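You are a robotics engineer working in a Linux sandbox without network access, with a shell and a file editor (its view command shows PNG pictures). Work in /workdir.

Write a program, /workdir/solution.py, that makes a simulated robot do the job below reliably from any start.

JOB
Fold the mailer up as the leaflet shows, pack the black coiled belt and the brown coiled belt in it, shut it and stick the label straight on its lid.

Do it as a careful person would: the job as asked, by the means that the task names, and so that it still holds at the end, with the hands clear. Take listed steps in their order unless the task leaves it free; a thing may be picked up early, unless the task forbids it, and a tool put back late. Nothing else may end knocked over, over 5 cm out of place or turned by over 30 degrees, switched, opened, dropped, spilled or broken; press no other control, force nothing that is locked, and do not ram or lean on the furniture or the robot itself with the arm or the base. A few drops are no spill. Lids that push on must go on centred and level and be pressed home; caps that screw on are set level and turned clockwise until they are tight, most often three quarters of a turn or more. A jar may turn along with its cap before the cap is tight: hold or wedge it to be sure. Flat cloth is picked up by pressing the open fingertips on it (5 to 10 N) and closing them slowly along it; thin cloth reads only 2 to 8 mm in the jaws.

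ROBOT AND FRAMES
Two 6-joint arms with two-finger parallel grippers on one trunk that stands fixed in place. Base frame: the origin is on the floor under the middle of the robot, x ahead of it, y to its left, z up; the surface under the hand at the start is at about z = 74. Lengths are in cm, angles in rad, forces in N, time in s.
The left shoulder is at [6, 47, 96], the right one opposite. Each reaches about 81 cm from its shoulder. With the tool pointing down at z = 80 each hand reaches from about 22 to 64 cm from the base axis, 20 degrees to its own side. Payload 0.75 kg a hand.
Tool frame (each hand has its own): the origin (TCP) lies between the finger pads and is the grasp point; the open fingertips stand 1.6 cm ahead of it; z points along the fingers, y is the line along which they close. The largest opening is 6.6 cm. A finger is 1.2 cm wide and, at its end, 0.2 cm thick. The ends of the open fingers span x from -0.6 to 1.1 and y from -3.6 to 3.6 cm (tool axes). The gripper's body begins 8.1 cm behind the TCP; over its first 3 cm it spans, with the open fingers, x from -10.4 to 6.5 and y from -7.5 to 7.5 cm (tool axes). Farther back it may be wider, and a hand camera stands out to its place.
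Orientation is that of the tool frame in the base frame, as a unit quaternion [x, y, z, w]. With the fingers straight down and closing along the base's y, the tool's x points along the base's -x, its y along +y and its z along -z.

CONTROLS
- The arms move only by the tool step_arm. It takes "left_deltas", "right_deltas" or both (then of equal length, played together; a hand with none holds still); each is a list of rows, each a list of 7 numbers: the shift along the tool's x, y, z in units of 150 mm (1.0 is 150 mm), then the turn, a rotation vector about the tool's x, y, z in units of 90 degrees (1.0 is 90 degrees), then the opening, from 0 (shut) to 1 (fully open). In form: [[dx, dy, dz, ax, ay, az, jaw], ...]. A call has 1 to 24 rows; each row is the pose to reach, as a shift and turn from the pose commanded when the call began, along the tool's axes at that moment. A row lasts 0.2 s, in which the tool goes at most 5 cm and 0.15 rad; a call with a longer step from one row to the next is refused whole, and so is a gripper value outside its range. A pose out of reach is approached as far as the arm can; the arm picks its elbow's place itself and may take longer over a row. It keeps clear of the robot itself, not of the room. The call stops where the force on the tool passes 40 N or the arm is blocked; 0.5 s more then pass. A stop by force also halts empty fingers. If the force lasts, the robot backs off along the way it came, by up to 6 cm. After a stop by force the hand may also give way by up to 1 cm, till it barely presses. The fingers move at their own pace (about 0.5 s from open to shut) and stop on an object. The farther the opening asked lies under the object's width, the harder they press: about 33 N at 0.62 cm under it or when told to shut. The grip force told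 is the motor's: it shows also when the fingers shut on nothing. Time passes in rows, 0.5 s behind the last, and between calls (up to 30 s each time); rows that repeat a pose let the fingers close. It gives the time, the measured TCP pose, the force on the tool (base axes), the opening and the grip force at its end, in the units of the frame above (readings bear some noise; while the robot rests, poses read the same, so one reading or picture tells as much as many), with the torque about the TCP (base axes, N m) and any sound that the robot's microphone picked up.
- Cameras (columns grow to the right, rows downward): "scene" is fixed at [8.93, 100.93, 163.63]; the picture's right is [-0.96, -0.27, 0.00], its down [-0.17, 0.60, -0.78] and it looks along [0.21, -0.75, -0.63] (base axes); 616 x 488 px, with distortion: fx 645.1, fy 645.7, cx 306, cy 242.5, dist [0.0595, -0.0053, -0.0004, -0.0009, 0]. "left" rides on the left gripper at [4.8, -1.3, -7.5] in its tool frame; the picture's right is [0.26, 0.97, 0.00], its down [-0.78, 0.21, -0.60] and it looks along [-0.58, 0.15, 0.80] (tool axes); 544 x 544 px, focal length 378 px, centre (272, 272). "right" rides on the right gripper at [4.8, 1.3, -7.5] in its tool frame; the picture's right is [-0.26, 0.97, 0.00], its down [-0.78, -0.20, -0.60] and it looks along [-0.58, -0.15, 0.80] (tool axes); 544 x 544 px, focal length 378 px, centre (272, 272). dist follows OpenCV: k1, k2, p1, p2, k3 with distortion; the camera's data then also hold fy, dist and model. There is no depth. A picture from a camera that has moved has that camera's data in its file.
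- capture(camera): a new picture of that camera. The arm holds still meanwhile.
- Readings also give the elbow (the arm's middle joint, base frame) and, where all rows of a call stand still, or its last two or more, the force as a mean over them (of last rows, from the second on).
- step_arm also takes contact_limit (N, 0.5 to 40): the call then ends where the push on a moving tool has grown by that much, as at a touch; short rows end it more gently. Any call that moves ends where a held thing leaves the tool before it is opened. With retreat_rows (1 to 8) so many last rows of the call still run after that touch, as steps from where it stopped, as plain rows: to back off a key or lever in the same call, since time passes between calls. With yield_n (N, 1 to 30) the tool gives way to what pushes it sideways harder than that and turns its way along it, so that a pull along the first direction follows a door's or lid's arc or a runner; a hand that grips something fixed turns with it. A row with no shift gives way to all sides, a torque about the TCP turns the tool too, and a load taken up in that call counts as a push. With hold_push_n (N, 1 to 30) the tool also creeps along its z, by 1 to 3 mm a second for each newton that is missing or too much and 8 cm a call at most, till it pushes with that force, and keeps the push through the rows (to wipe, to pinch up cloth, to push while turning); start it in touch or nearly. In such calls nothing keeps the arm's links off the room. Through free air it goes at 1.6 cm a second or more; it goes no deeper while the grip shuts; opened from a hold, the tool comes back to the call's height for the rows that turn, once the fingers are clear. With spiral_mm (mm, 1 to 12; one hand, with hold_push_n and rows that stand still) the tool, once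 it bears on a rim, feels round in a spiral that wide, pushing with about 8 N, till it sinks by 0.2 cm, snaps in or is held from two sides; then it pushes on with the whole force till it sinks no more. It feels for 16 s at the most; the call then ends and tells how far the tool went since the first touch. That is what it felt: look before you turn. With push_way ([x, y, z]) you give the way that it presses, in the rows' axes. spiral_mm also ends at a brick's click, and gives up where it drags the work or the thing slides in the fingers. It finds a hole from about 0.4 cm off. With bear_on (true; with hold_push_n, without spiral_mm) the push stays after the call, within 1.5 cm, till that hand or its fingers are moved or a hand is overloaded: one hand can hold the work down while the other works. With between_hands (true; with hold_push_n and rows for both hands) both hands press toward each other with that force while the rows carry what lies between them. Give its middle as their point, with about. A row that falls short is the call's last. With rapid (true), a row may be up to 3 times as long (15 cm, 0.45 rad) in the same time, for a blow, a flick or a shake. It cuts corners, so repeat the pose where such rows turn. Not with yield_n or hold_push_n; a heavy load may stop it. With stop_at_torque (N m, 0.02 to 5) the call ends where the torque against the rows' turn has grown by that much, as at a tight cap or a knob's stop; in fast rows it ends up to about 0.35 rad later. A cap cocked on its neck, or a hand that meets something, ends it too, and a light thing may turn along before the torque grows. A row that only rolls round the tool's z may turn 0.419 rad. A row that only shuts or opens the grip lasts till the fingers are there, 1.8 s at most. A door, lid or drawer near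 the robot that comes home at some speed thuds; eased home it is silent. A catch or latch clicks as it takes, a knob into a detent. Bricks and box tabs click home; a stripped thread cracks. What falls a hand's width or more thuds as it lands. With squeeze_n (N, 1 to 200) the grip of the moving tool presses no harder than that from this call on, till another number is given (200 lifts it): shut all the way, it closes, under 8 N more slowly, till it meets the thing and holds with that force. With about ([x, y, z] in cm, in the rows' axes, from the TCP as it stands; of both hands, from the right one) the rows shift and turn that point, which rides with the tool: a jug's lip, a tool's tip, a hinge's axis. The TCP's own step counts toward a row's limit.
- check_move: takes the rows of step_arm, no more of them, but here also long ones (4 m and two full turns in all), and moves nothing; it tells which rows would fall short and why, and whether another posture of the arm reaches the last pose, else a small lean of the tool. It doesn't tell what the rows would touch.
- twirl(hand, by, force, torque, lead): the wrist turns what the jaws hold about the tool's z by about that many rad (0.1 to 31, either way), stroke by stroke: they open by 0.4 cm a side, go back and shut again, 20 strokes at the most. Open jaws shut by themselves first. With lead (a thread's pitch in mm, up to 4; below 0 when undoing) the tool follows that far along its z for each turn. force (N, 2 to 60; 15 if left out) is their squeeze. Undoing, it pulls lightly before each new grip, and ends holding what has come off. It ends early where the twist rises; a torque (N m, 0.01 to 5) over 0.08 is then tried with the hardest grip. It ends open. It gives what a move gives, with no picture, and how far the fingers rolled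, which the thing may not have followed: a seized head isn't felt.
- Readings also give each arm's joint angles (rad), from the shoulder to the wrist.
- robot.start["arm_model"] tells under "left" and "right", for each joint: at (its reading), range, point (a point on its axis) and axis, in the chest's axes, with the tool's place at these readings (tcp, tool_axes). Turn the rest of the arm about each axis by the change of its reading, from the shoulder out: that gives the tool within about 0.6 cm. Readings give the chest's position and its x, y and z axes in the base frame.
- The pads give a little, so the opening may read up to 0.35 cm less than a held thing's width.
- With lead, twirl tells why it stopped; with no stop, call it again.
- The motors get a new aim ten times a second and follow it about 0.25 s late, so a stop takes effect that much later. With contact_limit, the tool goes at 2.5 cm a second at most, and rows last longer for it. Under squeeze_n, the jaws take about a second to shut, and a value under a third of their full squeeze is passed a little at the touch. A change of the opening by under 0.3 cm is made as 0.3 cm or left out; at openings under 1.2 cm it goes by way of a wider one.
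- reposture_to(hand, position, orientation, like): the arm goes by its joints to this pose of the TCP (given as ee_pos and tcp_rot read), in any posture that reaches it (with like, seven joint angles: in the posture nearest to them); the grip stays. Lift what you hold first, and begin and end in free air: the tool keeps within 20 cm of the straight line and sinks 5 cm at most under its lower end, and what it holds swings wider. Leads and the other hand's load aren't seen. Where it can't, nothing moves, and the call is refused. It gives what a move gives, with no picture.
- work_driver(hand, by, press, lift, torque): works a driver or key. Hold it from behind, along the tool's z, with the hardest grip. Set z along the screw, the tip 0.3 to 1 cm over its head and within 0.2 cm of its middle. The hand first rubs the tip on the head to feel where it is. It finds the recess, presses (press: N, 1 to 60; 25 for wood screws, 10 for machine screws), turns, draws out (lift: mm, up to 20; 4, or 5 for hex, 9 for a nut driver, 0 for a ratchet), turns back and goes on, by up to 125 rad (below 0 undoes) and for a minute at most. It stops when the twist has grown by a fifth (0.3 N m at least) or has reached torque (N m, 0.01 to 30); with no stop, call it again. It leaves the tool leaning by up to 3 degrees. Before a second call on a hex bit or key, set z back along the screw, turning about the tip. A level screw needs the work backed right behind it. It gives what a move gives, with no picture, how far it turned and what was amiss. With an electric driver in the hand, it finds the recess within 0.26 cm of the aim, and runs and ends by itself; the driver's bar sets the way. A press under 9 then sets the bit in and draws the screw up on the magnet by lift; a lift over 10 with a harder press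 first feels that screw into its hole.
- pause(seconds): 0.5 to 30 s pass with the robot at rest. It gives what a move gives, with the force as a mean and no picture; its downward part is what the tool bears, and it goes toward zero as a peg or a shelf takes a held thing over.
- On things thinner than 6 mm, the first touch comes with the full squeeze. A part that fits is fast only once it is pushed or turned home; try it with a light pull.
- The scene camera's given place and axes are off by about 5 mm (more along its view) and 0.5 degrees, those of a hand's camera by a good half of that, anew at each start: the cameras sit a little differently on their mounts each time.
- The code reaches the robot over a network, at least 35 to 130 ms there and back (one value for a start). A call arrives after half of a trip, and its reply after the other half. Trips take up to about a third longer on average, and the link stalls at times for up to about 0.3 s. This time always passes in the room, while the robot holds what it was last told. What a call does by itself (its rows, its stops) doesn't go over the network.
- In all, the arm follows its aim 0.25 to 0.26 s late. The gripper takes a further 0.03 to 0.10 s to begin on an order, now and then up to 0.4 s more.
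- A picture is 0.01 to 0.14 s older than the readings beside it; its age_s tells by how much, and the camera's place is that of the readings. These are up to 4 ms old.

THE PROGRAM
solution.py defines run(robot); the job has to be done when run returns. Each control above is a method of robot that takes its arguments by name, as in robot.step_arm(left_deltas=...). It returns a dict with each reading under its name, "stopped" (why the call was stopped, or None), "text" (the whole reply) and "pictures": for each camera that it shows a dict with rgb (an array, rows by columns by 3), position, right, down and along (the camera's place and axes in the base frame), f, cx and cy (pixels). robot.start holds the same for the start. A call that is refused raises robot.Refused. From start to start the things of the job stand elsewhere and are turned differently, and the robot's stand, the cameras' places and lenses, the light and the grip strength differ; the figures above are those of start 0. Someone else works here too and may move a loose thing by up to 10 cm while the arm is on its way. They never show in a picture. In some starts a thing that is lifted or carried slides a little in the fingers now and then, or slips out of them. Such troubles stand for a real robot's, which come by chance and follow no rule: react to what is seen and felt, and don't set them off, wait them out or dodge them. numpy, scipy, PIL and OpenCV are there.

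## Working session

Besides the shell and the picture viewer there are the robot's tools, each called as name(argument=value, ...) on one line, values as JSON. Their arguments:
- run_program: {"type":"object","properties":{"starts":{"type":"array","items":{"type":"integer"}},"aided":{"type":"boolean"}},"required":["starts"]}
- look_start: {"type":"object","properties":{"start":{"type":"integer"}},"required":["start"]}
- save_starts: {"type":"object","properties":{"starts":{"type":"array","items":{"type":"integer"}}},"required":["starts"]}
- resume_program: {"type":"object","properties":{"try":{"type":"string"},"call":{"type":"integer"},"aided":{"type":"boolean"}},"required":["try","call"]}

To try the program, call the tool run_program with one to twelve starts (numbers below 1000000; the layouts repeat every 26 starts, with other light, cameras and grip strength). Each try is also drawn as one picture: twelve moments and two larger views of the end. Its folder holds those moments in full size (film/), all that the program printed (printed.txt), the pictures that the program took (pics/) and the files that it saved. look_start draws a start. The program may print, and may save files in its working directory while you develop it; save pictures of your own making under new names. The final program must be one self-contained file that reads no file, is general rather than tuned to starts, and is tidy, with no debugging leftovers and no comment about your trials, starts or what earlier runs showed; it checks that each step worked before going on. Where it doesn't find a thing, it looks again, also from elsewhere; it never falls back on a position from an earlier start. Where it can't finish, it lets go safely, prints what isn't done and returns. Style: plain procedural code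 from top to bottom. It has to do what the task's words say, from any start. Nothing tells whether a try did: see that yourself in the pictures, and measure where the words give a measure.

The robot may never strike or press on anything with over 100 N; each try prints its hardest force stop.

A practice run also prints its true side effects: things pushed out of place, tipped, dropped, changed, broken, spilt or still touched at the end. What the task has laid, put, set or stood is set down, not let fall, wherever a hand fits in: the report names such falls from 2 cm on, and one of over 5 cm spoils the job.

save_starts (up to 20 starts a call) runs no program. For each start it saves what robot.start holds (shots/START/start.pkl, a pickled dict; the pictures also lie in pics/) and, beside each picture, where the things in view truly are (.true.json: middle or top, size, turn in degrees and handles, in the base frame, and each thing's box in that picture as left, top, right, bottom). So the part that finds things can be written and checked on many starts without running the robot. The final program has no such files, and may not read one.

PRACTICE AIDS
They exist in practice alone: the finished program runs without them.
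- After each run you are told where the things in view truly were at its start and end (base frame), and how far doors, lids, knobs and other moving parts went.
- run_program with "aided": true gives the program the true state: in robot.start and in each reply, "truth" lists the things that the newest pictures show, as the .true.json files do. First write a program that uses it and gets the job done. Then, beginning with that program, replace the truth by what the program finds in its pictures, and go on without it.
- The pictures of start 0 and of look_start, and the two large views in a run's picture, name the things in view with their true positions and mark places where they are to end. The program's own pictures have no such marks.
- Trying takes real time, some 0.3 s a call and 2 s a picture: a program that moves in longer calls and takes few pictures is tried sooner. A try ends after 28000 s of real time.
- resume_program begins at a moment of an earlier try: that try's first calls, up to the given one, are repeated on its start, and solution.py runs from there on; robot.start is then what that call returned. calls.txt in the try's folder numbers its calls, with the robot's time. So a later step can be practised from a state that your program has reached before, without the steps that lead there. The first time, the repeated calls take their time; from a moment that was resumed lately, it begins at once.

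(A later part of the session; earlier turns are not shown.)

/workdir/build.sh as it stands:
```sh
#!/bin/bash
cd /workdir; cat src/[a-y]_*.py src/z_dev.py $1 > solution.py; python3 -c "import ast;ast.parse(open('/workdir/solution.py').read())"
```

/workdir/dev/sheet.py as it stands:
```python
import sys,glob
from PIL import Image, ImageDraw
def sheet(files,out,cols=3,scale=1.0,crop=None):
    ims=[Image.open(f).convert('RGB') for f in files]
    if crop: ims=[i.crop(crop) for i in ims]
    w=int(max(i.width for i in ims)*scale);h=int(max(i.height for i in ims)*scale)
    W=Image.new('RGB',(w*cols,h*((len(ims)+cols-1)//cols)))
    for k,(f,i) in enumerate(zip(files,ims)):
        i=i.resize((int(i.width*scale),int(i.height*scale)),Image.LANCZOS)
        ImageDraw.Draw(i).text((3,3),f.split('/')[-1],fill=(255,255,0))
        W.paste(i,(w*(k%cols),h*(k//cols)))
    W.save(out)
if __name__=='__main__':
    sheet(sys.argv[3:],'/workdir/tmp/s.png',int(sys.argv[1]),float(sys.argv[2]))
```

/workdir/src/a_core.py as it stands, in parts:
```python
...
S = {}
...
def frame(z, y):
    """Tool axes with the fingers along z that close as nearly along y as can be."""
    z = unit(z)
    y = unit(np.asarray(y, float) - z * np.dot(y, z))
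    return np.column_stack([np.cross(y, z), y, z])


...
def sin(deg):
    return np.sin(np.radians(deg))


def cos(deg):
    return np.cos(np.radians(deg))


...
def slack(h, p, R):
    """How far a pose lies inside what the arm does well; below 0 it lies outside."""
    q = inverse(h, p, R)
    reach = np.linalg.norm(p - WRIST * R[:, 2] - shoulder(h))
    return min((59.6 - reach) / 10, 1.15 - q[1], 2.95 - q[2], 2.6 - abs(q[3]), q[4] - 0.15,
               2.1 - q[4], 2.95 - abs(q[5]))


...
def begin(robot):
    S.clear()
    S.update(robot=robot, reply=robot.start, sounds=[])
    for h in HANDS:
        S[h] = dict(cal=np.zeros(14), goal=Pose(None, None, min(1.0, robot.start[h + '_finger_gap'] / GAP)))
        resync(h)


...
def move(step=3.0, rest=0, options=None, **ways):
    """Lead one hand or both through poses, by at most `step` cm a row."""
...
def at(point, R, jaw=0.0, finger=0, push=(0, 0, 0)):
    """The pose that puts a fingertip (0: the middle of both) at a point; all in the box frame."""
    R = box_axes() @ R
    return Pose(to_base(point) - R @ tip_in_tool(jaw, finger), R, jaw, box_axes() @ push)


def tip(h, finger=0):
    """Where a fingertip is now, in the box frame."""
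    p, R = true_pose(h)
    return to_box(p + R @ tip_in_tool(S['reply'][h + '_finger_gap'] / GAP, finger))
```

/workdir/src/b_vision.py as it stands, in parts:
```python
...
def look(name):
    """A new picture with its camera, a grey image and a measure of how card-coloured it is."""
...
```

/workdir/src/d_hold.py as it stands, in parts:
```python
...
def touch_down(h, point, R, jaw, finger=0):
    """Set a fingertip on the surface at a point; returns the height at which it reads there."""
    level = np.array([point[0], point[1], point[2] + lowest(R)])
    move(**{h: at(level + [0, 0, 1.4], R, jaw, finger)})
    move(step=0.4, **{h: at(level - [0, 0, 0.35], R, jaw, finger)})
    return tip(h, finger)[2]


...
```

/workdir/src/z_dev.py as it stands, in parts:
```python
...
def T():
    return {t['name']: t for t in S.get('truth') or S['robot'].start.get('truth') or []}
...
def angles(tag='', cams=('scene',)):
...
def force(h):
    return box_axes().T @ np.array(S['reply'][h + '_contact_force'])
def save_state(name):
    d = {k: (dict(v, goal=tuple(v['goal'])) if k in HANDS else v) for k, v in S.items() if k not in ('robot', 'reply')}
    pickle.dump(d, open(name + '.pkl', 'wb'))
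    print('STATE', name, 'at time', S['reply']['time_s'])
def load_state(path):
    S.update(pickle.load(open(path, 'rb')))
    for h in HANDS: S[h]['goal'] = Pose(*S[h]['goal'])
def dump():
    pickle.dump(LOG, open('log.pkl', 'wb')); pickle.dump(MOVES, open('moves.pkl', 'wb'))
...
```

resume_program(try="018_start20", call=42, aided=true)

```text
start 20: the program ran to its end; ended at 100 s after 25 calls; force stops 0; side effects: pk box is still touched; picture: runs/019_start20/film.png
truly, at the start (base frame, cm): mailer middle [33.8, 1.6, 74.1], turned -84.0 degrees; coiled belt middle [61.7, 25.5, 74.9], turned -159.0 degrees; mailer inside top [34.2, 1.7, 74.3], turned -84.0 degrees; coiled belt middle [31.9, 36.9, 74.9], turned 130.0 degrees; label middle [37.5, -29.2, 81.5], turned -101.0 degrees; mailer left inner wall middle [32.0, 19.8, 74.1], turned to -0.0 degrees (shut 90.0, open 0.0); mailer left wall top middle [32.3, 16.6, 74.1], turned to -0.0 degrees (shut 90.0, open 0.0); mailer left back ear middle [40.7, 13.1, 74.1], turned to 0.0 degrees (shut 90.0, open 0.0); mailer left outer wall middle [32.6, 13.4, 74.1], turned to -0.0 degrees (shut 90.0, open 0.0); coiled belt middle [48.4, 30.8, 74.9], turned -130.0 degrees; mailer left lid wing middle [48.8, 13.0, 74.1], turned to 0.0 degrees (shut 90.0, open 0.0); mailer right front ear middle [26.9, -9.9, 74.1], turned to -0.0 degrees (shut 90.0, open 0.0); mailer left front ear middle [24.8, 11.5, 74.1], turned to -0.0 degrees (shut 90.0, open 0.0); mailer right outer wall middle [35.0, -10.1, 74.1], turned to -0.0 degrees (shut 90.0, open 0.0); mailer right wall top middle [35.3, -13.4, 74.1], turned to -0.0 degrees (shut 90.0, open 0.0); mailer front wall middle [25.8, 0.8, 74.1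], turned to 0.0 degrees (shut 90.0, open 0.0)
truly, at the end (base frame, cm): mailer middle [40.2, 3.0, 74.1], turned -86.0 degrees; coiled belt middle [61.7, 25.5, 74.9], turned -159.0 degrees; mailer inside top [40.6, 3.0, 74.3], turned -86.0 degrees; coiled belt middle [31.9, 36.9, 74.9], turned 130.0 degrees; label middle [37.5, -29.2, 81.5], turned -101.0 degrees; mailer right outer wall middle [41.0, -8.8, 74.2], turned to 0.0 degrees (shut 90.0, open 0.0); mailer right back ear middle [48.9, -7.1, 74.2], turned to 0.0 degrees (shut 90.0, open 0.0); mailer front wall middle [32.2, 2.4, 74.2], turned to 1.1 degrees (shut 90.0, open 0.0); mailer back wall middle [48.3, 3.6, 74.2], turned to 0.0 degrees (shut 90.0, open 0.0); mailer left front ear middle [31.5, 13.2, 74.2], turned to 0.0 degrees (shut 90.0, open 0.0); mailer right wall top middle [41.3, -12.0, 74.2], turned to -0.0 degrees (shut 90.0, open 0.0); mailer right front ear middle [33.0, -8.3, 74.2], turned to 0.0 degrees (shut 90.0, open 0.0); mailer right inner wall middle [41.5, -15.2, 74.2], turned to -0.0 degrees (shut 90.0, open 0.0); mailer right lid wing middle [56.9, -5.7, 74.2], turned to 0.0 degrees (shut 90.0, open 0.0); mailer left outer wall middle [39.4, 14.8, 74.2], turned to 0.0 degrees (shut 90.0, open 0.0); mailer lid middle [56.2, 4.2, 74.2], turned to -0.0 degrees (shut 90.0, open 0.0)
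truly, parts that move: mailer left inner wall turns from 90 (shut) to 0 (open) degrees: -0 at the start, -0 to -0 on the way, -0 at the end; mailer left wall top turns from 90 (shut) to 0 (open) degrees: -0 at the start, -0 to -0 on the way, -0 at the end; mailer left back ear turns from 90 (shut) to 0 (open) degrees: 0 at the start, 0 to 0 on the way, 0 at the end; mailer left outer wall turns from 90 (shut) to 0 (open) degrees: -0 at the start, -0 to -0 on the way, 0 at the end; mailer left lid wing turns from 90 (shut) to 0 (open) degrees: 0 at the start, 0 to 0 on the way, 0 at the end; mailer right front ear turns from 90 (shut) to 0 (open) degrees: -0 at the start, -0 to -0 on the way, 0 at the end; mailer left front ear turns from 90 (shut) to 0 (open) degrees: -0 at the start, -0 to -0 on the way, 0 at the end; mailer right outer wall turns from 90 (shut) to 0 (open) degrees: -0 at the start, -0 to -0 on the way, 0 at the end
 box [40.44  2.83  0.07]
STATE s0 at time 80.3
  !! SLACK None left -0.02 [29.28  6.1  75.77] [-1.08  0.56  1.99  0.42  0.13 -0.03]
touch [-11.6    3.53   0.37] [-4.37 11.02 16.1 ]
  !! SLACK None left -0.02 [29.51  6.11 75.89] [-1.07  0.56  1.98  0.39  0.13  0.01]
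   f -6 [-11.44   3.43   0.38] [-6.84  8.58 11.7 ] [ 2.83 -5.23  0.37]
  !! SLACK None left -0.01 [30.18  6.16 76.25] [-1.05  0.55  1.97  0.3   0.14  0.11]
   f -4 [-10.85   3.64   0.37] [-2.51 -0.03 -3.1 ] [ 2.81 -5.25  0.38]
  !! SLACK None left -0.01 [30.18  6.16 76.25] [-1.05  0.55  1.97  0.3   0.14  0.11]
   f -2 [-10.86   3.61   0.4 ] [-3.03  1.1  -2.8 ] [ 2.81 -5.26  0.38]
  !! SLACK None left -0.01 [30.18  6.16 76.25] [-1.05  0.55  1.97  0.3   0.14  0.11]
   f 0 [-10.87   3.52   0.49] [-2.98  1.9  -2.2 ] [ 2.81 -5.26  0.38]
   a 15 [-9.98  3.68  1.98] [ 0.33 -1.12 -4.3 ] [ 2.81 -5.26  0.38]
lift t=93 (-0.2 0.2 0.1 y0 t0) fw=1
   a 35 [-9.35  3.86  3.4 ] [-0.88  0.36 -4.  ] [ 2.8  -5.26  0.38]
lift t=95 (-0.2 0.2 0.1 y0 t0) fw=1
   a 55 [-8.16  3.95  4.59] [-0.77  0.45 -4.3 ] [ 2.8  -5.27  0.38]
lift t=98 (-0.2 0.2 0.1 y0 t0) fw=1
released t=100 (-0.2 0.2 0.1 y0 t0) fw=1
```

```bash
cd /workdir && grep -n " 80.3 " runs/019_start20/calls.txt; cat >> src/z_dev.py <<'E'
def now(name):
    return T().get('mailer ' + name, {}).get('now', np.nan)
E
cat > dev/e2.py <<'E'
def run(robot):
    begin(robot)
    load_state('/workdir/runs/019_start20/s0.pkl')
    jaw=0.4; Y=3.5
    move(left=at([-11.8,Y,12],frame([0.27,-0.45,-1],[1,0,0]),jaw,-1))
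    for name,R,F in [('lean',frame([0.27,-0.45,-1],[1,0,0]),12),('upright',frame([0.27,-0.0,-1],[1,0,0]),12)]:
        P=lambda X,Z,push=(0,0,0): at([X,Y,Z],R,jaw,-1,push)
        move(left=P(-11.9,5))
        z0=touch_down('left',[-11.9,Y,0],R,jaw,-1); print(name,'touch',tip('left',-1),force('left'))
        move(step=0.3,left=[P(-10.9,z0,[F,0,-8]),P(-10.9,z0,[F,0,-4]),P(-10.9,z0,[F,0,-2])]); print('   in',tip('left',-1),force('left'),tip('right'))
        look('left')
        arc=lambda a,r,f=0: P(-5.15-r*cos(a),z0+r*sin(a),[f*cos(a),0,-f*sin(a)])
        for a in [0,3,6,10,15,20,30,40,55]:
            move(step=0.4,left=arc(a,5.75,F)); n=now('front wall'); look('left'); print('   a',a,n,now('front wall'),tip('left',-1),force('left'))
            if a>8 and now('front wall')<3: break
        move(step=1,left=[arc(a,7),arc(a-10,7.5)]); angles('released',('scene','left'))
        if now('front wall')>8: break
    save_state('s1')
    dump()
E
./build.sh dev/e2.py
```

```text
47:47 80.3 s step_arm
```

resume_program(try="019_start20", call=47, aided=true)

```text
start 20: the program ran to its end; ended at 108 s after 33 calls; force stops 0; side effects: pk box is still touched; picture: runs/020_start20/film.png
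truly, at the start (base frame, cm): mailer middle [33.8, 1.6, 74.1], turned -84.0 degrees; coiled belt middle [61.7, 25.5, 74.9], turned -159.0 degrees; mailer inside top [34.2, 1.7, 74.3], turned -84.0 degrees; coiled belt middle [31.9, 36.9, 74.9], turned 130.0 degrees; label middle [37.5, -29.2, 81.5], turned -101.0 degrees; mailer left inner wall middle [32.0, 19.8, 74.1], turned to -0.0 degrees (shut 90.0, open 0.0); mailer left wall top middle [32.3, 16.6, 74.1], turned to -0.0 degrees (shut 90.0, open 0.0); mailer left back ear middle [40.7, 13.1, 74.1], turned to 0.0 degrees (shut 90.0, open 0.0); mailer left outer wall middle [32.6, 13.4, 74.1], turned to -0.0 degrees (shut 90.0, open 0.0); coiled belt middle [48.4, 30.8, 74.9], turned -130.0 degrees; mailer left lid wing middle [48.8, 13.0, 74.1], turned to 0.0 degrees (shut 90.0, open 0.0); mailer right front ear middle [26.9, -9.9, 74.1], turned to -0.0 degrees (shut 90.0, open 0.0); mailer left front ear middle [24.8, 11.5, 74.1], turned to -0.0 degrees (shut 90.0, open 0.0); mailer right outer wall middle [35.0, -10.1, 74.1], turned to -0.0 degrees (shut 90.0, open 0.0); mailer right wall top middle [35.3, -13.4, 74.1], turned to -0.0 degrees (shut 90.0, open 0.0); mailer front wall middle [25.8, 0.8, 74.1], turned to 0.0 degrees (shut 90.0, open 0.0)
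truly, at the end (base frame, cm): mailer middle [40.4, 3.0, 74.1], turned -87.0 degrees; coiled belt middle [61.7, 25.5, 74.9], turned -159.0 degrees; mailer inside top [40.7, 3.0, 74.3], turned -87.0 degrees; coiled belt middle [31.9, 36.9, 74.9], turned 130.0 degrees; label middle [37.5, -29.2, 81.5], turned -101.0 degrees; mailer front wall middle [32.3, 2.5, 74.2], turned to 0.6 degrees (shut 90.0, open 0.0); mailer right outer wall middle [41.0, -8.8, 74.2], turned to 0.0 degrees (shut 90.0, open 0.0); mailer right back ear middle [48.9, -7.3, 74.2], turned to 0.0 degrees (shut 90.0, open 0.0); mailer back wall middle [48.5, 3.4, 74.2], turned to 0.0 degrees (shut 90.0, open 0.0); mailer left front ear middle [31.8, 13.3, 74.2], turned to 0.0 degrees (shut 90.0, open 0.0); mailer right wall top middle [41.2, -12.1, 74.2], turned to -0.0 degrees (shut 90.0, open 0.0); mailer right front ear middle [33.0, -8.2, 74.2], turned to 0.0 degrees (shut 90.0, open 0.0); mailer right inner wall middle [41.3, -15.3, 74.2], turned to -0.0 degrees (shut 90.0, open 0.0); mailer right lid wing middle [56.9, -6.0, 74.2], turned to 0.0 degrees (shut 90.0, open 0.0); mailer left outer wall middle [39.7, 14.8, 74.2], turned to 0.0 degrees (shut 90.0, open 0.0); mailer lid middle [56.4, 3.8, 74.2], turned to -0.0 degrees (shut 90.0, open 0.0)
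truly, parts that move: mailer left inner wall turns from 90 (shut) to 0 (open) degrees: -0 at the start, -0 to -0 on the way, -0 at the end; mailer left wall top turns from 90 (shut) to 0 (open) degrees: -0 at the start, -0 to -0 on the way, -0 at the end; mailer left back ear turns from 90 (shut) to 0 (open) degrees: 0 at the start, 0 to 0 on the way, 0 at the end; mailer left outer wall turns from 90 (shut) to 0 (open) degrees: -0 at the start, -0 to -0 on the way, 0 at the end; mailer left lid wing turns from 90 (shut) to 0 (open) degrees: 0 at the start, 0 to 0 on the way, 0 at the end; mailer right front ear turns from 90 (shut) to 0 (open) degrees: -0 at the start, -0 to -0 on the way, 0 at the end; mailer left front ear turns from 90 (shut) to 0 (open) degrees: -0 at the start, -0 to -0 on the way, 0 at the end; mailer right outer wall turns from 90 (shut) to 0 (open) degrees: -0 at the start, -0 to -0 on the way, 0 at the end
  !! SLACK None left -0.02 [29.18  6.09 75.77] [-1.08  0.56  1.99  0.43  0.13 -0.04]
lean touch [-11.82   3.62   0.37] [-4.06  9.79 12.9 ]
  !! SLACK None left -0.02 [29.43  6.11 75.89] [-1.07  0.56  1.98  0.4   0.13 -0.  ]
   in [-10.73   3.4    0.63] [-1.12 -0.23 -0.7 ] [ 2.83 -5.27  0.38]
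  !! SLACK None left -0.01 [30.18  6.16 76.24] [-1.05  0.55  1.97  0.3   0.14  0.11]
   a 0 -0.0 -0.0 [-9.74  3.49  0.89] [-0.07 -1.   -3.2 ]
  !! SLACK None left -0.0 [30.19  6.16 76.54] [-1.05  0.54  1.97  0.29  0.15  0.13]
   a 3 -0.0 -0.0 [-9.61  3.47  1.09] [ 1.94 -2.53 -4.9 ]
   a 6 -0.0 -0.0 [-9.76  3.54  1.24] [ 1.95 -2.34 -4.3 ]
   a 10 0.0 0.0 [-9.66  3.52  1.58] [ 2.93 -5.61 -4.5 ]
  !! SLACK None left -0.01 [28.43  6.04 76.24] [-1.1   0.54  2.    0.47  0.14 -0.1 ]
released t=96 (-0.1 0.2 0.1 y0 t0) 
upright touch [-11.86   3.61   0.1 ] [-2.39  6.27 10.  ]
   in [-10.71   3.61   0.18] [-5.03  4.25 -2.6 ] [ 2.82 -5.37  0.38]
   a 0 0.7 0.8 [-10.72   3.61   0.21] [-4.24  1.09 -3.3 ]
   a 3 1.1 1.2 [-10.72   3.58   0.26] [-2.72 -1.72 -5.7 ]
   a 6 3.0 3.0 [-10.7    3.58   0.44] [-3.51 -1.57 -5.4 ]
   a 10 0.6 0.6 [-9.45  3.94  1.13] [ 0.69  1.36 -3.6 ]
released t=108 (-0.0 0.2 0.1 y0 t0) 
STATE s1 at time 108.1
```

```bash
cd /workdir && ls runs/020_start20/pics/*left.png | tail -12 | tr '\n' ' '; python3 - <<'E'
import glob,sys
sys.path.insert(0,'/workdir/dev')
from sheet import sheet
f=sorted(glob.glob('/workdir/runs/020_start20/pics/*left.png'))[-6:]
sheet(f,'/workdir/tmp/s.png',3,1.6,(130,90,400,330))
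E
```

```text
runs/020_start20/pics/071_left.png runs/020_start20/pics/073_left.png runs/020_start20/pics/075_left.png runs/020_start20/pics/077_left.png runs/020_start20/pics/079_left.png runs/020_start20/pics/083_left.png runs/020_start20/pics/089_left.png runs/020_start20/pics/091_left.png runs/020_start20/pics/093_left.png runs/020_start20/pics/095_left.png runs/020_start20/pics/097_left.png runs/020_start20/pics/101_left.png 
```

View /workdir/tmp/s.png

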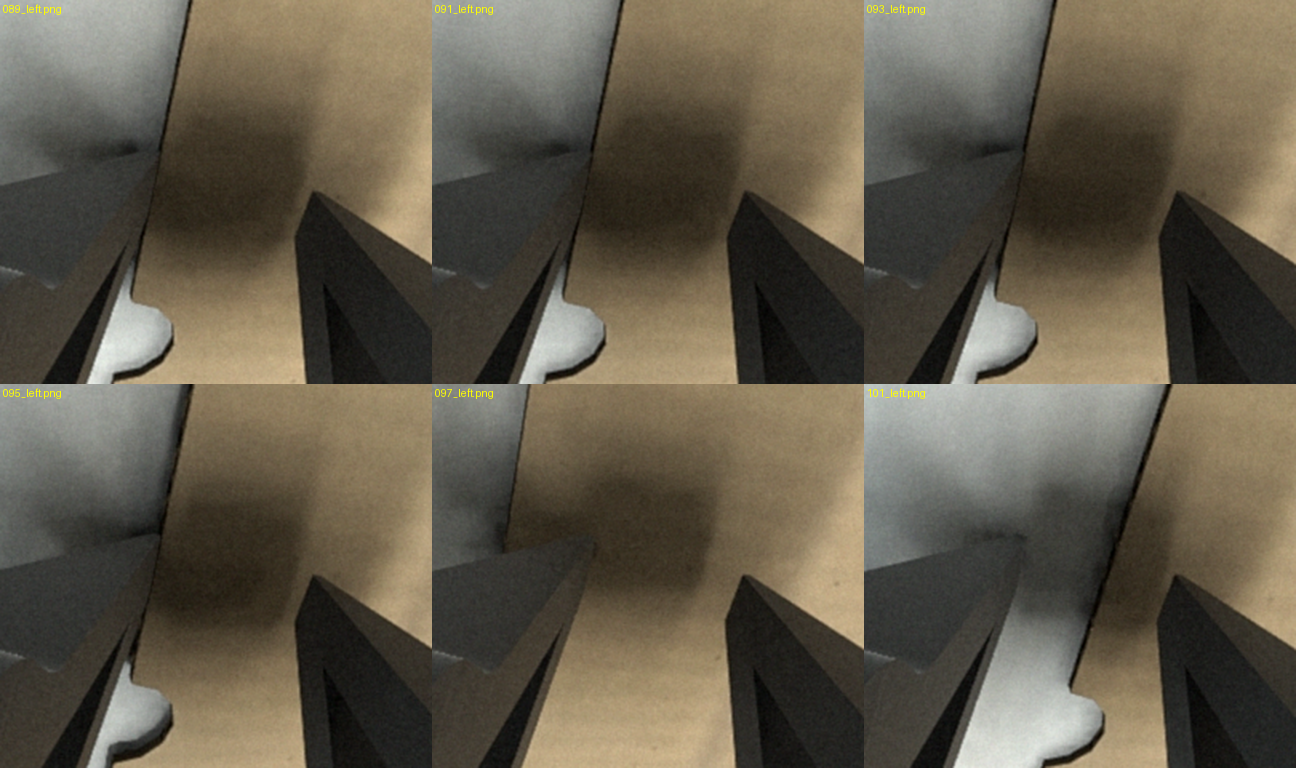

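```bash
cd /workdir && cat > dev/e2.py <<'E'
def run(robot):
    begin(robot)
    load_state('/workdir/runs/019_start20/s0.pkl')
    jaw=0.4; Y=3.0
    move(right=S['right']['goal']._replace(push=np.array([0,0,-28.0])))
    R=frame([0.4,-0.0,-1],[1,0,0])
    P=lambda X,Z,push=(0,0,0): at([X,Y,Z],R,jaw,-1,push)
    arc=lambda a,r,f=0,d=0: P(-5.15-r*cos(a),z0+r*sin(a),[f*cos(a),0,-f*sin(a)-d])
    move(left=P(-11.6,12))
    for F in [18,24]:
        move(left=P(-11.6,4))
        z0=touch_down('left',[-11.6,Y,0],R,jaw,-1); print('touch',tip('left',-1),force('left'))
        move(step=0.3,left=[P(-10.9,z0,[F/2,0,-9]),P(-10.9,z0,[F,0,-7])]); print('   in',tip('left',-1),force('left'),tip('right'))
        for a in [3,8,15,25,35]:
            move(step=0.4,left=arc(a,5.75,F)); print('   a',a,now('front wall'),tip('left',-1),force('left'))
            if a>8 and now('front wall')<4: break
        move(step=1,left=[arc(a,6),arc(a,7.5)]); angles('released',('scene','left'))
        if now('front wall')>3: break
    else: return dump()
    # second phase: pad against the edge, tip well under it
    def pad(a,depth=1.5,gap=0.0):
        e=np.array([-5.15-5.85*cos(a)-0.14*sin(a),Y,0.14+5.85*sin(a)-0.14*cos(a)])
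        depth=min(depth,(e[2]-z0)/-R[2,2])
        return at(e+depth*R[:,2]-gap*R[:,1],R,jaw,-1,[6*cos(a),0,-6*sin(a)] if a<40 and gap==0 else [0,0,0])
    a=now('front wall')
    move(step=0.5,left=[pad(a,1.2,0.8),pad(a,1.2)])
    for a1 in [45,70,90,110,130]:
        move(step=0.8,left=[pad(a,1.2) for a in np.linspace(a,a1,8)[1:]]); print('pushed',a1,now('front wall'),force('left'))
        if now('front wall')<10: break
        a=max(8,a1-50)
        move(step=0.8,left=[pad(b,1.0) for b in np.linspace(a1,a,4)[1:]]+[pad(a,1.0,0.5)]); angles('   back',('left',))
        a=now('front wall')
    look('right')
    save_state('s1')
    dump()
E
./build.sh dev/e2.py
```

```text
(no output)
```

resume_program(try="019_start20", call=47, aided=true)

```text
start 20: the program ran to its end; ended at 106 s after 22 calls; force stops 0; side effects: pk box is still touched; picture: runs/021_start20/film.png
truly, at the start (base frame, cm): mailer middle [33.8, 1.6, 74.1], turned -84.0 degrees; coiled belt middle [61.7, 25.5, 74.9], turned -159.0 degrees; mailer inside top [34.2, 1.7, 74.3], turned -84.0 degrees; coiled belt middle [31.9, 36.9, 74.9], turned 130.0 degrees; label middle [37.5, -29.2, 81.5], turned -101.0 degrees; mailer left inner wall middle [32.0, 19.8, 74.1], turned to -0.0 degrees (shut 90.0, open 0.0); mailer left wall top middle [32.3, 16.6, 74.1], turned to -0.0 degrees (shut 90.0, open 0.0); mailer left back ear middle [40.7, 13.1, 74.1], turned to 0.0 degrees (shut 90.0, open 0.0); mailer left outer wall middle [32.6, 13.4, 74.1], turned to -0.0 degrees (shut 90.0, open 0.0); coiled belt middle [48.4, 30.8, 74.9], turned -130.0 degrees; mailer left lid wing middle [48.8, 13.0, 74.1], turned to 0.0 degrees (shut 90.0, open 0.0); mailer right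 front ear middle [26.9, -9.9, 74.1], turned to -0.0 degrees (shut 90.0, open 0.0); mailer left front ear middle [24.8, 11.5, 74.1], turned to -0.0 degrees (shut 90.0, open 0.0); mailer right outer wall middle [35.0, -10.1, 74.1], turned to -0.0 degrees (shut 90.0, open 0.0); mailer right wall top middle [35.3, -13.4, 74.1], turned to -0.0 degrees (shut 90.0, open 0.0); mailer front wall middle [25.8, 0.8, 74.1], turned to 0.0 degrees (shut 90.0, open 0.0)
truly, at the end (base frame, cm): mailer middle [40.4, 2.9, 74.1], turned -87.0 degrees; coiled belt middle [61.7, 25.5, 74.9], turned -159.0 degrees; mailer inside top [40.8, 3.0, 74.3], turned -87.0 degrees; coiled belt middle [31.9, 36.9, 74.9], turned 130.0 degrees; label middle [37.5, -29.2, 81.5], turned -101.0 degrees; mailer front wall middle [32.3, 2.6, 74.2], turned to 1.0 degrees (shut 90.0, open 0.0); mailer right outer wall middle [40.9, -8.8, 74.2], turned to 0.0 degrees (shut 90.0, open 0.0); mailer right back ear middle [48.8, -7.4, 74.2], turned to 0.0 degrees (shut 90.0, open 0.0); mailer back wall middle [48.5, 3.3, 74.2], turned to 0.0 degrees (shut 90.0, open 0.0); mailer right wall top middle [41.1, -12.1, 74.2], turned to -0.0 degrees (shut 90.0, open 0.0); mailer left front ear middle [31.9, 13.3, 74.2], turned to 0.0 degrees (shut 90.0, open 0.0); mailer right front ear middle [32.9, -8.2, 74.2], turned to 0.0 degrees (shut 90.0, open 0.0); mailer right inner wall middle [41.2, -15.3, 74.2], turned to -0.0 degrees (shut 90.0, open 0.0); mailer right lid wing middle [56.9, -6.1, 74.2], turned to 0.0 degrees (shut 90.0, open 0.0); mailer lid middle [56.4, 3.7, 74.2], turned to -0.0 degrees (shut 90.0, open 0.0); mailer left outer wall middle [39.8, 14.7, 74.2], turned to 0.1 degrees (shut 90.0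, open 0.0)
truly, parts that move: mailer left inner wall turns from 90 (shut) to 0 (open) degrees: -0 at the start, -0 to -0 on the way, -0 at the end; mailer left wall top turns from 90 (shut) to 0 (open) degrees: -0 at the start, -0 to -0 on the way, -0 at the end; mailer left back ear turns from 90 (shut) to 0 (open) degrees: 0 at the start, 0 to 0 on the way, 0 at the end; mailer left outer wall turns from 90 (shut) to 0 (open) degrees: -0 at the start, -0 to 0.1 on the way, 0.1 at the end; mailer left lid wing turns from 90 (shut) to 0 (open) degrees: 0 at the start, 0 to 0 on the way, 0 at the end; mailer right front ear turns from 90 (shut) to 0 (open) degrees: -0 at the start, -0 to -0 on the way, 0 at the end; mailer left front ear turns from 90 (shut) to 0 (open) degrees: -0 at the start, -0 to -0 on the way, 0 at the end; mailer right outer wall turns from 90 (shut) to 0 (open) degrees: -0 at the start, -0 to -0 on the way, 0 at the end
touch [-11.42   3.26   0.15] [-4.28  7.9  12.2 ]
   in [-10.84   3.     0.31] [-6.69  1.85 -1.1 ] [ 2.83 -5.25  0.39]
   a 3 0.0 [-8.67  3.65  0.88] [ 0.85 -0.76 -4.3 ]
   a 8 0.0 [-8.72  3.51  1.33] [ 1.8  -3.03 -4.4 ]
   a 15 0.0 [-8.8   3.66  1.62] [ 1.06 -2.18 -4.2 ]
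released t=95 (-0.1 0.2 0.1 y0 t0) 
touch [-11.18   3.13   0.14] [-3.49  3.24 13.3 ]
   in [-10.72   3.08   0.19] [-9.13 -0.09 -1.8 ] [ 2.79 -5.37  0.37]
   a 3 1.3 [-10.69   3.12   0.34] [-7.96  0.83 -5.  ]
   a 8 1.0 [-8.18  3.86  1.33] [ 1.34 -4.   -3.7 ]
   a 15 1.0 [-8.21  4.01  1.74] [ 0.25 -2.22 -4.9 ]
released t=106 (-0.0 0.1 0.1 y0 t0) fw=1
```

```bash
cd /workdir && cat > dev/e2.py <<'E'
def run(robot):
    begin(robot)
    load_state('/workdir/runs/019_start20/s0.pkl')
    jaw=0.4; Y=3.0
    move(right=S['right']['goal']._replace(push=np.array([0,0,-28.0])))
    P=lambda X,Z,push=(0,0,0): at([X,Y,Z],R,jaw,-1,push)
    arc=lambda a,r,f=0,d=0: P(-5.15-r*cos(a),z0+r*sin(a),[f*cos(a),0,-f*sin(a)-d])
    for pitch,F in [(8,10),(20,16),(35,16)]:
        R=frame([sin(pitch),0,-cos(pitch)],[1,0,0])
        move(left=P(-11.6,5))
        z0=touch_down('left',[-11.6,Y,0],R,jaw,-1); print(pitch,F,'touch',tip('left',-1),force('left'))
        move(step=0.3,left=[P(-10.9,z0,[F/2,0,-12]),P(-10.9,z0,[F,0,-10])]); print('   in',tip('left',-1),force('left'))
        for a,d in [(0,7),(0,4),(0,2),(0,0)]+[(a,0) for a in [1,2,3,4,5,6,7,8,10,12,14,17,20,25,30]]:
            move(step=0.4,left=arc(a,5.75,F,d)); t=tip('left',-1); n=now('front wall')
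            print('   a',a,d,n,'tip %.2f %.2f'%(t[0],t[2]),'rel %.2f %.2f'%(np.hypot(t[0]+5.15,t[2]-0.14),t[2]-z0-5.85*sin(n)),force('left'))
            if t[0]>-10.2 and n<4: break
        move(step=1,left=[arc(a+3,6),arc(a+3,7.5)]); print('released',now('front wall'))
        if now('front wall')>3: break
    save_state('s1')
    dump()
E
./build.sh dev/e2.py
```

```text
(no output)
```

resume_program(try="019_start20", call=47, aided=true)

```text
start 20: the program ran to its end; ended at 113 s after 27 calls; force stops 0; side effects: pk box is still touched; picture: runs/022_start20/film.png
truly, at the start (base frame, cm): mailer middle [33.8, 1.6, 74.1], turned -84.0 degrees; coiled belt middle [61.7, 25.5, 74.9], turned -159.0 degrees; mailer inside top [34.2, 1.7, 74.3], turned -84.0 degrees; coiled belt middle [31.9, 36.9, 74.9], turned 130.0 degrees; label middle [37.5, -29.2, 81.5], turned -101.0 degrees; mailer left inner wall middle [32.0, 19.8, 74.1], turned to -0.0 degrees (shut 90.0, open 0.0); mailer left wall top middle [32.3, 16.6, 74.1], turned to -0.0 degrees (shut 90.0, open 0.0); mailer left back ear middle [40.7, 13.1, 74.1], turned to 0.0 degrees (shut 90.0, open 0.0); mailer left outer wall middle [32.6, 13.4, 74.1], turned to -0.0 degrees (shut 90.0, open 0.0); coiled belt middle [48.4, 30.8, 74.9], turned -130.0 degrees; mailer left lid wing middle [48.8, 13.0, 74.1], turned to 0.0 degrees (shut 90.0, open 0.0); mailer right front ear middle [26.9, -9.9, 74.1], turned to -0.0 degrees (shut 90.0, open 0.0); mailer left front ear middle [24.8, 11.5, 74.1], turned to -0.0 degrees (shut 90.0, open 0.0); mailer right outer wall middle [35.0, -10.1, 74.1], turned to -0.0 degrees (shut 90.0, open 0.0); mailer right wall top middle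 [35.3, -13.4, 74.1], turned to -0.0 degrees (shut 90.0, open 0.0); mailer front wall middle [25.8, 0.8, 74.1], turned to 0.0 degrees (shut 90.0, open 0.0)
truly, at the end (base frame, cm): mailer middle [40.3, 3.0, 74.1], turned -87.0 degrees; coiled belt middle [61.7, 25.5, 74.9], turned -159.0 degrees; mailer inside top [40.7, 3.0, 74.3], turned -87.0 degrees; coiled belt middle [31.9, 36.9, 74.9], turned 130.0 degrees; label middle [37.5, -29.2, 81.5], turned -101.0 degrees; mailer right outer wall middle [41.0, -8.8, 74.2], turned to 0.1 degrees (shut 90.0, open 0.0); mailer right back ear middle [48.9, -7.3, 74.2], turned to 0.0 degrees (shut 90.0, open 0.0); mailer front wall middle [32.3, 2.5, 74.2], turned to 0.9 degrees (shut 90.0, open 0.0); mailer back wall middle [48.4, 3.4, 74.2], turned to 0.0 degrees (shut 90.0, open 0.0); mailer right wall top middle [41.1, -12.1, 74.2], turned to -0.0 degrees (shut 90.0, open 0.0); mailer left front ear middle [31.8, 13.3, 74.2], turned to 0.0 degrees (shut 90.0, open 0.0); mailer right front ear middle [33.0, -8.2, 74.2], turned to 0.0 degrees (shut 90.0, open 0.0); mailer right inner wall middle [41.3, -15.3, 74.2], turned to -0.0 degrees (shut 90.0, open 0.0); mailer right lid wing middle [56.9, -6.0, 74.2], turned to 0.0 degrees (shut 90.0, open 0.0); mailer lid middle [56.4, 3.8, 74.2], turned to -0.0 degrees (shut 90.0, open 0.0); mailer left outer wall middle [39.7, 14.7, 74.2], turned to 0.1 degrees (shut 90.0, open 0.0)
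truly, parts that move: mailer left inner wall turns from 90 (shut) to 0 (open) degrees: -0 at the start, -0 to -0 on the way, -0 at the end; mailer left wall top turns from 90 (shut) to 0 (open) degrees: -0 at the start, -0 to -0 on the way, -0 at the end; mailer left back ear turns from 90 (shut) to 0 (open) degrees: 0 at the start, 0 to 0 on the way, 0 at the end; mailer left outer wall turns from 90 (shut) to 0 (open) degrees: -0 at the start, -0 to 0.1 on the way, 0.1 at the end; mailer left lid wing turns from 90 (shut) to 0 (open) degrees: 0 at the start, 0 to 0 on the way, 0 at the end; mailer right front ear turns from 90 (shut) to 0 (open) degrees: -0 at the start, -0 to -0 on the way, 0 at the end; mailer left front ear turns from 90 (shut) to 0 (open) degrees: -0 at the start, -0 to -0 on the way, 0 at the end; mailer right outer wall turns from 90 (shut) to 0 (open) degrees: -0 at the start, -0 to 0.1 on the way, 0.1 at the end
8 10 touch [-11.59   3.18   0.08] [-1.81  2.93  9.8 ]
   in [-10.87   3.23   0.13] [-5.74  2.59 -0.3 ]
   a 0 7 0.5 tip -10.85 0.17 rel 5.70 0.04 [-7.05  6.99 -0.3 ]
   a 0 4 1.0 tip -10.67 0.52 rel 5.54 0.33 [-1.04  2.37 -0.8 ]
   a 0 2 1.0 tip -9.51 0.60 rel 4.38 0.42 [-0.53  1.14 -2.2 ]
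released -0.0
20 16 touch [-11.46   3.19   0.14] [-4.01  8.99 12.3 ]
   in [-10.71   3.38   0.16] [-6.88  6.57 -0.9 ]
   a 0 7 0.5 tip -10.70 0.19 rel 5.55 0.01 [-6.74  4.06 -1.8 ]
   a 0 4 0.8 tip -10.71 0.24 rel 5.56 0.02 [-7.28  6.5  -3.1 ]
   a 0 2 1.1 tip -10.70 0.30 rel 5.55 0.05 [-7.16  0.88 -3.4 ]
   a 0 0 1.3 tip -10.71 0.32 rel 5.57 0.05 [-6.58  3.55 -3.  ]
   a 1 0 1.5 tip -10.70 0.35 rel 5.56 0.06 [-6.37  2.23 -3.4 ]
   a 2 0 1.6 tip -10.69 0.38 rel 5.54 0.08 [-7.34  2.6  -3.6 ]
   a 3 0 0.9 tip -9.45 0.67 rel 4.33 0.44 [-0.43  1.03 -4.  ]
released 0.9
  !! t=108 None left hand out of reach, approached as far as the arm can : row 1 (row 1: the arm would meet the robot's body; short by 1.5 cm and 0.017 rad)
  !! t=109 None left hand out of reach, approached as far as the arm can : row 1 (row 1: the arm would meet the robot's body; short by 0.6 cm and 0.0 rad)
35 16 touch [-11.24   3.     4.6 ] [ 0.54 -0.94  2.2 ]
  !! t=110 None left hand out of reach, approached as far as the arm can : row 1 (row 1: the arm would meet the robot's body; short by 0.7 cm and 0.017 rad)
   in [-11.23   2.99   4.52] [ 0.72 -1.15  2.7 ]
   a 0 7 0.9 tip -9.85 3.87 rel 6.00 -0.82 [-1.13  5.59  0.7 ]
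  !! t=113 None left hand out of reach, approached as far as the arm can : row 5 (row 5: the arm would meet the robot's body; short by 0.5 cm and 0.0 rad)
released 0.9
STATE s1 at time 113.0
```

```bash
cd /workdir && for r in 006 007 008 009; do echo == $r; cut -c1-200 runs/${r}_start20/printed.txt | tail -22; done; sed -n '/def run/,$p' runs/009_start20/solution.py | cut -c1-220
```

```text
== 006
20 L [ 3.33 19.71 10.95] [-3.3, 2.9, 0.3]
 t=19 ([33.8, 1.6, 74.1], -84.0, 0) 
5 L [ 3.62 19.61 11.5 ] [0.3, -1.7, -3.0]
 t=20 ([33.8, 1.6, 74.1], -84.0, 0) 
10 L [ 3.76 19.47 12.44] [-0.3, 0.4, -2.9]
 t=22 ([33.8, 1.6, 74.1], -84.0, 0) 
15 L [ 4.15 19.25 13.22] [0.3, -0.6, -3.9]
 t=23 ([33.8, 1.6, 74.1], -84.0, 0) 
20 L [ 5.34 18.21 14.8 ] [-4.2, 2.4, -1.2]
 t=25 ([33.8, 1.6, 74.1], -84.0, 0) 
30 L [ 6.04 17.61 16.17] [-3.3, 1.9, -1.3]
 t=26 ([33.8, 1.6, 74.1], -84.0, 0) 
45 L [ 7.3  16.21 18.29] [-4.2, 3.0, -1.3]
 t=28 ([33.8, 1.6, 74.1], -84.0, 0) 
60 L [ 8.88 14.63 19.84] [-4.3, 2.6, -1.3]
 t=30 ([33.8, 1.6, 74.1], -84.0, 0) 
75 L [10.37 12.45 20.7 ] [-5.7, 3.2, -1.1]
 t=32 ([33.8, 1.6, 74.1], -84.0, 0) 
90 L [11.79 10.38 20.76] [-4.9, 3.0, -1.2]
 t=34 ([33.8, 1.6, 74.1], -84.0, 0) 
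 t=37 ([33.8, 1.6, 74.1], -84.0, 0) 
 t=48 ([33.8, 1.6, 74.1], -84.0, 0) 
== 007
20 L [ 3.51 21.08 -0.04] [-3.4, 11.1, 8.0]
 t=18 ([34.1, 1.9, 74.1], -85.0, 0) 
5 L [ 3.21 21.12  0.15] [1.8, 9.2, -5.3]
 t=19 ([34.1, 1.9, 74.1], -85.0, 0) 
10 L [ 3.37 20.92  1.28] [2.7, 8.5, -4.2]
 t=21 ([34.2, 1.8, 74.1], -86.0, 0) liw=6 lwt=6
15 L [ 3.36 20.55  2.37] [1.6, 7.5, -2.5]
 t=22 ([34.2, 1.8, 74.1], -86.0, 0) liw=12 lwt=11
20 L [ 3.46 19.84  3.43] [-3.8, 14.3, 4.0]
 t=24 ([34.2, 1.8, 74.1], -86.0, 0) liw=23 lwt=12
30 L [ 2.2  17.48  4.92] [-0.1, 0.6, -4.4]
 t=25 ([34.2, 1.8, 74.1], -86.0, 0) liw=13 lwt=-1
45 L [ 2.17 16.09  7.04] [0.4, -0.3, -3.9]
 t=27 ([34.2, 1.8, 74.1], -86.0, 0) liw=13 lwt=-1
60 L [ 2.17 14.1   8.8 ] [0.9, -0.5, -3.8]
 t=29 ([34.2, 1.8, 74.1], -86.0, 0) liw=13 lwt=-1
75 L [ 2.28 11.56 10.31] [-1.4, 2.2, -0.5]
 t=31 ([34.2, 1.8, 74.1], -86.0, 0) liw=13 lwt=-1
90 L [ 2.47  9.09 11.12] [-2.5, 3.8, 0.0]
 t=32 ([34.2, 1.8, 74.1], -86.0, 0) lwt=-1
 t=36 ([34.3, 1.8, 74.1], -86.0, 0) 
 t=47 ([34.3, 1.8, 74.1], -86.0, 0) 
== 008
[ 1.43 20.24  2.17] [-0.6, 1.3, -4.6]
[ 1.49 19.67  2.97] [-0.5, 0.2, -4.5]
lifted t=29 ([34.0, 1.8, 74.1], -84.0, 0) 
released t=30 ([34.0, 1.8, 74.1], -84.0, 0) 
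under t=33 ([34.7, -2.3, 74.2], -84.0, 0) 
under t=35 ([35.1, -2.7, 74.2], -86.0, 0) 
at 45 t=39 ([35.2, -2.7, 74.1], -86.0, 0) 
[ 1.48 12.79  2.35] [0.5, 0.4, -4.1]
   released t=40 ([35.2, -2.7, 74.1], -86.0, 0) 
at 70 t=45 ([35.2, -2.7, 74.1], -86.0, 0) 
[ 1.42 11.34  3.28] [0.6, 0.2, -3.2]
   released t=46 ([35.2, -2.7, 74.1], -86.0, 0) 
at 90 t=52 ([35.2, -2.7, 74.1], -86.0, 0) 
[1.52 9.64 3.92] [-1.6, 1.6, -1.8]
   released t=54 ([35.2, -2.7, 74.1], -86.0, 0) 
at 110 t=61 ([35.2, -2.7, 74.1], -86.0, 0) 
[1.72 8.21 4.01] [-3.0, 3.4, 1.9]
   released t=63 ([35.2, -2.7, 74.1], -86.0, 0) 
at 130 t=71 ([35.2, -2.7, 74.1], -86.0, 0) 
[1.65 6.86 3.32] [-3.0, 3.1, 1.8]
   released t=73 ([35.2, -2.7, 74.1], -86.0, 0) 
 t=93 ([35.2, -2.7, 74.1], -86.0, 0) 
== 009
lifted t=14 ([34.5, 2.0, 74.1], -86.0, 0) liw=20 lwt=14
released t=16 ([34.5, 2.0, 74.1], -86.0, 0) liw=3 lwt=-2
under t=21 ([34.5, 2.1, 74.1], -86.0, 0) liw=3 lwt=-2
under t=22 ([34.5, 2.1, 74.1], -86.0, 0) liw=3 lwt=-2
NEWKEY left_mean force : [-0.17, 0.68, -3.88]
NEWKEY right_mean force : [-4.1, -6.45, 15.56]
at 45 t=26 ([34.5, 2.1, 74.1], -86.0, 0) liw=3 lwt=-2
[ 1.8  12.64  2.65] [0.4, 0.8, -4.0]
   released t=27 ([34.5, 2.1, 74.1], -86.0, 0) liw=3 lwt=-2
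at 70 t=32 ([34.5, 2.1, 74.1], -86.0, 0) liw=3 lwt=-2
[ 1.75 11.12  3.48] [-0.6, 0.6, -4.2]
   released t=33 ([34.5, 2.1, 74.1], -86.0, 0) liw=3 lwt=-2
at 90 t=40 ([34.6, 2.1, 74.1], -86.0, 0) liw=3 lwt=-2
[1.89 9.25 4.33] [-2.3, 1.6, -0.7]
   released t=41 ([34.6, 2.1, 74.1], -86.0, 0) liw=3 lwt=-2
at 110 t=49 ([34.6, 2.1, 74.1], -86.0, 0) liw=3 lwt=-2
[2.18 7.76 4.4 ] [-3.3, 3.2, 2.1]
   released t=50 ([34.6, 2.1, 74.1], -86.0, 0) liw=3 lwt=-2
at 130 t=58 ([34.6, 2.1, 74.1], -86.0, 0) liw=3 lwt=-2
[2.08 6.41 3.56] [-3.3, 4.4, 3.4]
   released t=60 ([34.6, 2.2, 74.1], -86.0, 0) liw=3 lwt=-2
 t=81 ([34.6, 2.2, 74.1], -86.0, 0) liw=3 lwt=-2
def run(robot):
    init(robot)
    set_frame_truth()
    c,s = np.cos(np.radians(45)), np.sin(np.radians(45))
    zr=[0.2,0.5,-1]; yr=[0,1,0]
    zl=[0,-c,-s]; yl=[0,s,-c]
    L=lambda y,z,**k: move({'left':pose([2.,y,z],zl,yl,1,1)},**k)
    move({'right':pose([0,-5,6],zr,yr,0),'left':pose([2.,24,8],zl,yl,1,1)})
    move({'right':pose([0,-5,1],zr,yr,0),'left':pose([2.,23,1],zl,yl,1,1)},step=1.5)
    r=move({'right':pose([0,-5,-1],zr,yr,0),'left':pose([2.,23,-0.5],zl,yl,1,1)},step=0.3); print(r['left_contact_force'],r['right_contact_force'])
    L(20.0,-0.4,step=0.5)
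    for a in [10,20,30,40]:
        t=np.radians(a); r=L(15.2+4.7*np.cos(t),5.6*np.sin(t),step=0.5); print(tipread('left',1),r['left_contact_force'])
    snap('scene'); angles('lifted')
    L(22,3.6); snap('scene'); angles('released')
    L(22,0,step=0.5); L(16,0.0,step=1); angles('under'); L(14,0.3,step=1); angles('under'); snap('left')
    for top in [45,70,90,110,130]:
        for a in range(15,top+1,15):
            t=np.radians(a); r=L(8.82+4.5*np.cos(t)+0.3*np.sin(t),4.5*np.sin(t),hold=0)
        t=np.radians(top); r=L(8.82+4.5*np.cos(t)+0.3*np.sin(t),4.5*np.sin(t),hold=2)
        snap('scene'); angles('at %d'%top); print(tipread('left',1),r['left_contact_force'])
        L(14,1.0); snap('scene'); angles('   released')
    S['last']=robot.pause(seconds=20); angles()
    dump()
```

```bash
cd /workdir && cat > dev/e2.py <<'E'
def trial(name,h,u,foot,R0,pitch,F,angs,jaw=0.6,step=0.4):
    u=np.array(u,float); foot=np.array(foot,float); Z=np.array([0,0,1.])
    R=frame(-u*sin(pitch)-Z*cos(pitch),-u); fg=-1
    if slack(h,*at(foot+u*R0,R)[:2])<slack(h,*at(foot+u*R0,R*[-1,-1,1])[:2]): R=R*[-1,-1,1]; fg=1
    P=lambda r,z,push=(0,0,0): at(foot+u*r+Z*z,R,jaw,fg,push)
    arc=lambda a,r,f=0,d=0: P(r*cos(a),z0+r*sin(a),-f*cos(a)*u-(f*sin(a)+d)*Z)
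    move(**{h:[S[h]['goal']._replace(p=S[h]['goal'].p+[0,0,5]),P(R0+.6,8)]})
    z0=touch_down(h,foot+u*(R0+.6),R,jaw,fg); look(h)
    move(step=0.3,**{h:[P(R0-.1,z0,-F/2*u-12*Z),P(R0-.1,z0,-F*u-9*Z)]})
    t=tip(h,fg)-foot; print(name,pitch,F,'z0 %.2f in %.2f %.2f'%(z0,t@u,t[2]),force(h))
    for a in angs:
        move(step=step,**{h:arc(a,R0-.1,F)}); t=tip(h,fg)-foot; n=now(name)
        print('   a',a,n,now('left wall top'),'tip %.2f %.2f r %.2f'%(t@u,t[2],np.hypot(t@u,t[2]-0.14)),force(h))
        if np.hypot(t@u,t[2])<R0-0.8: break
    move(step=1,**{h:[arc(a,R0),arc(a,R0+1.6)]}); print('   released',now(name),now('left wall top'))
def run(robot):
    begin(robot)
    load_state('/workdir/runs/019_start20/s0.pkl')
    move(right=S['right']['goal']._replace(push=np.array([0,0,-28.0])))
    trial('left front ear','left',[0,1,0],[-7.5,8.48,0],4.57,20,12,[2,5,10,20,30,40,50])
    trial('left inner wall','left',[0,1,0],[2.2,15.1,0],5.7,20,12,[2,5,10,20,30,40,50])
    trial('front wall','left',[-1,0,0],[-5.15,3,0],5.85,20,14,[25,35],step=1.5)
    save_state('s1')
    dump()
E
./build.sh dev/e2.py
```

```text
(no output)
```

resume_program(try="019_start20", call=47, aided=true)

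```text
start 20: the program ran to its end; ended at 115 s after 24 calls; force stops 0; side effects: pk box is still touched; picture: runs/023_start20/film.png
truly, at the start (base frame, cm): mailer middle [33.8, 1.6, 74.1], turned -84.0 degrees; coiled belt middle [61.7, 25.5, 74.9], turned -159.0 degrees; mailer inside top [34.2, 1.7, 74.3], turned -84.0 degrees; coiled belt middle [31.9, 36.9, 74.9], turned 130.0 degrees; label middle [37.5, -29.2, 81.5], turned -101.0 degrees; mailer left inner wall middle [32.0, 19.8, 74.1], turned to -0.0 degrees (shut 90.0, open 0.0); mailer left wall top middle [32.3, 16.6, 74.1], turned to -0.0 degrees (shut 90.0, open 0.0); mailer left back ear middle [40.7, 13.1, 74.1], turned to 0.0 degrees (shut 90.0, open 0.0); mailer left outer wall middle [32.6, 13.4, 74.1], turned to -0.0 degrees (shut 90.0, open 0.0); coiled belt middle [48.4, 30.8, 74.9], turned -130.0 degrees; mailer left lid wing middle [48.8, 13.0, 74.1], turned to 0.0 degrees (shut 90.0, open 0.0); mailer right front ear middle [26.9, -9.9, 74.1], turned to -0.0 degrees (shut 90.0, open 0.0); mailer left front ear middle [24.8, 11.5, 74.1], turned to -0.0 degrees (shut 90.0, open 0.0); mailer right outer wall middle [35.0, -10.1, 74.1], turned to -0.0 degrees (shut 90.0, open 0.0); mailer right wall top middle [35.3, -13.4, 74.1], turned to -0.0 degrees (shut 90.0, open 0.0); mailer front wall middle [25.8, 0.8, 74.1], turned to 0.0 degrees (shut 90.0, open 0.0)
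truly, at the end (base frame, cm): mailer middle [40.2, 2.9, 74.1], turned -86.0 degrees; coiled belt middle [61.7, 25.5, 74.9], turned -159.0 degrees; mailer inside top [40.6, 2.9, 74.3], turned -86.0 degrees; coiled belt middle [31.9, 36.9, 74.9], turned 130.0 degrees; label middle [37.5, -29.2, 81.5], turned -101.0 degrees; mailer front wall middle [32.1, 2.3, 74.2], turned to 1.1 degrees (shut 90.0, open 0.0); mailer right outer wall middle [41.0, -8.9, 74.2], turned to 0.0 degrees (shut 90.0, open 0.0); mailer right back ear middle [48.8, -7.3, 74.2], turned to 0.0 degrees (shut 90.0, open 0.0); mailer back wall middle [48.3, 3.4, 74.2], turned to 0.0 degrees (shut 90.0, open 0.0); mailer right wall top middle [41.2, -12.2, 74.2], turned to -0.0 degrees (shut 90.0, open 0.0); mailer left front ear middle [31.5, 13.0, 74.2], turned to 0.1 degrees (shut 90.0, open 0.0); mailer right front ear middle [32.9, -8.4, 74.2], turned to 0.0 degrees (shut 90.0, open 0.0); mailer right inner wall middle [41.4, -15.4, 74.2], turned to -0.0 degrees (shut 90.0, open 0.0); mailer right lid wing middle [56.9, -5.9, 74.2], turned to 0.0 degrees (shut 90.0, open 0.0); mailer lid middle [56.2, 3.9, 74.2], turned to -0.0 degrees (shut 90.0, open 0.0); mailer left outer wall middle [39.4, 14.6, 74.2], turned to 0.3 degrees (shut 90.0, open 0.0)
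truly, parts that move: mailer left inner wall turns from 90 (shut) to 0 (open) degrees: -0 at the start, -0 to 1.3 on the way, 1.3 at the end; mailer left wall top turns from 90 (shut) to 0 (open) degrees: -0 at the start, -0 to 1.2 on the way, 1.2 at the end; mailer left back ear turns from 90 (shut) to 0 (open) degrees: 0 at the start, 0 to 0 on the way, 0 at the end; mailer left outer wall turns from 90 (shut) to 0 (open) degrees: -0 at the start, -0 to 1.1 on the way, 0.3 at the end; mailer left lid wing turns from 90 (shut) to 0 (open) degrees: 0 at the start, 0 to 0 on the way, 0 at the end; mailer right front ear turns from 90 (shut) to 0 (open) degrees: -0 at the start, -0 to -0 on the way, 0 at the end; mailer left front ear turns from 90 (shut) to 0 (open) degrees: -0 at the start, -0 to 0.6 on the way, 0.1 at the end; mailer right outer wall turns from 90 (shut) to 0 (open) degrees: -0 at the start, -0 to -0 on the way, 0 at the end
left front ear 20 12 z0 0.18 in 4.44 0.39 [-2.25  8.37  1.2 ]
   a 2 0.1 -0.0 tip 3.38 0.96 r 3.48 [ 1.4   0.01 -4.  ]
   released 0.1 -0.0
left inner wall 20 12 z0 0.28 in 5.75 0.33 [-3.45  6.85 -0.3 ]
   a 2 0.0 0.0 tip 5.68 0.40 r 5.68 [-3.01  7.42 -3.8 ]
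   a 5 0.0 0.0 tip 5.67 0.55 r 5.69 [-1.26  5.1  -5.3 ]
   a 10 1.3 1.2 tip 4.65 1.53 r 4.86 [ 0.31  0.18 -4.6 ]
   released 1.3 1.2
front wall 20 14 z0 0.15 in 5.77 0.20 [-6.01  3.11 -1.  ]
   a 25 1.1 1.2 tip 3.74 2.44 r 4.39 [-0.69  0.25 -3.8 ]
   released 1.1 nan
STATE s1 at time 115.0
```

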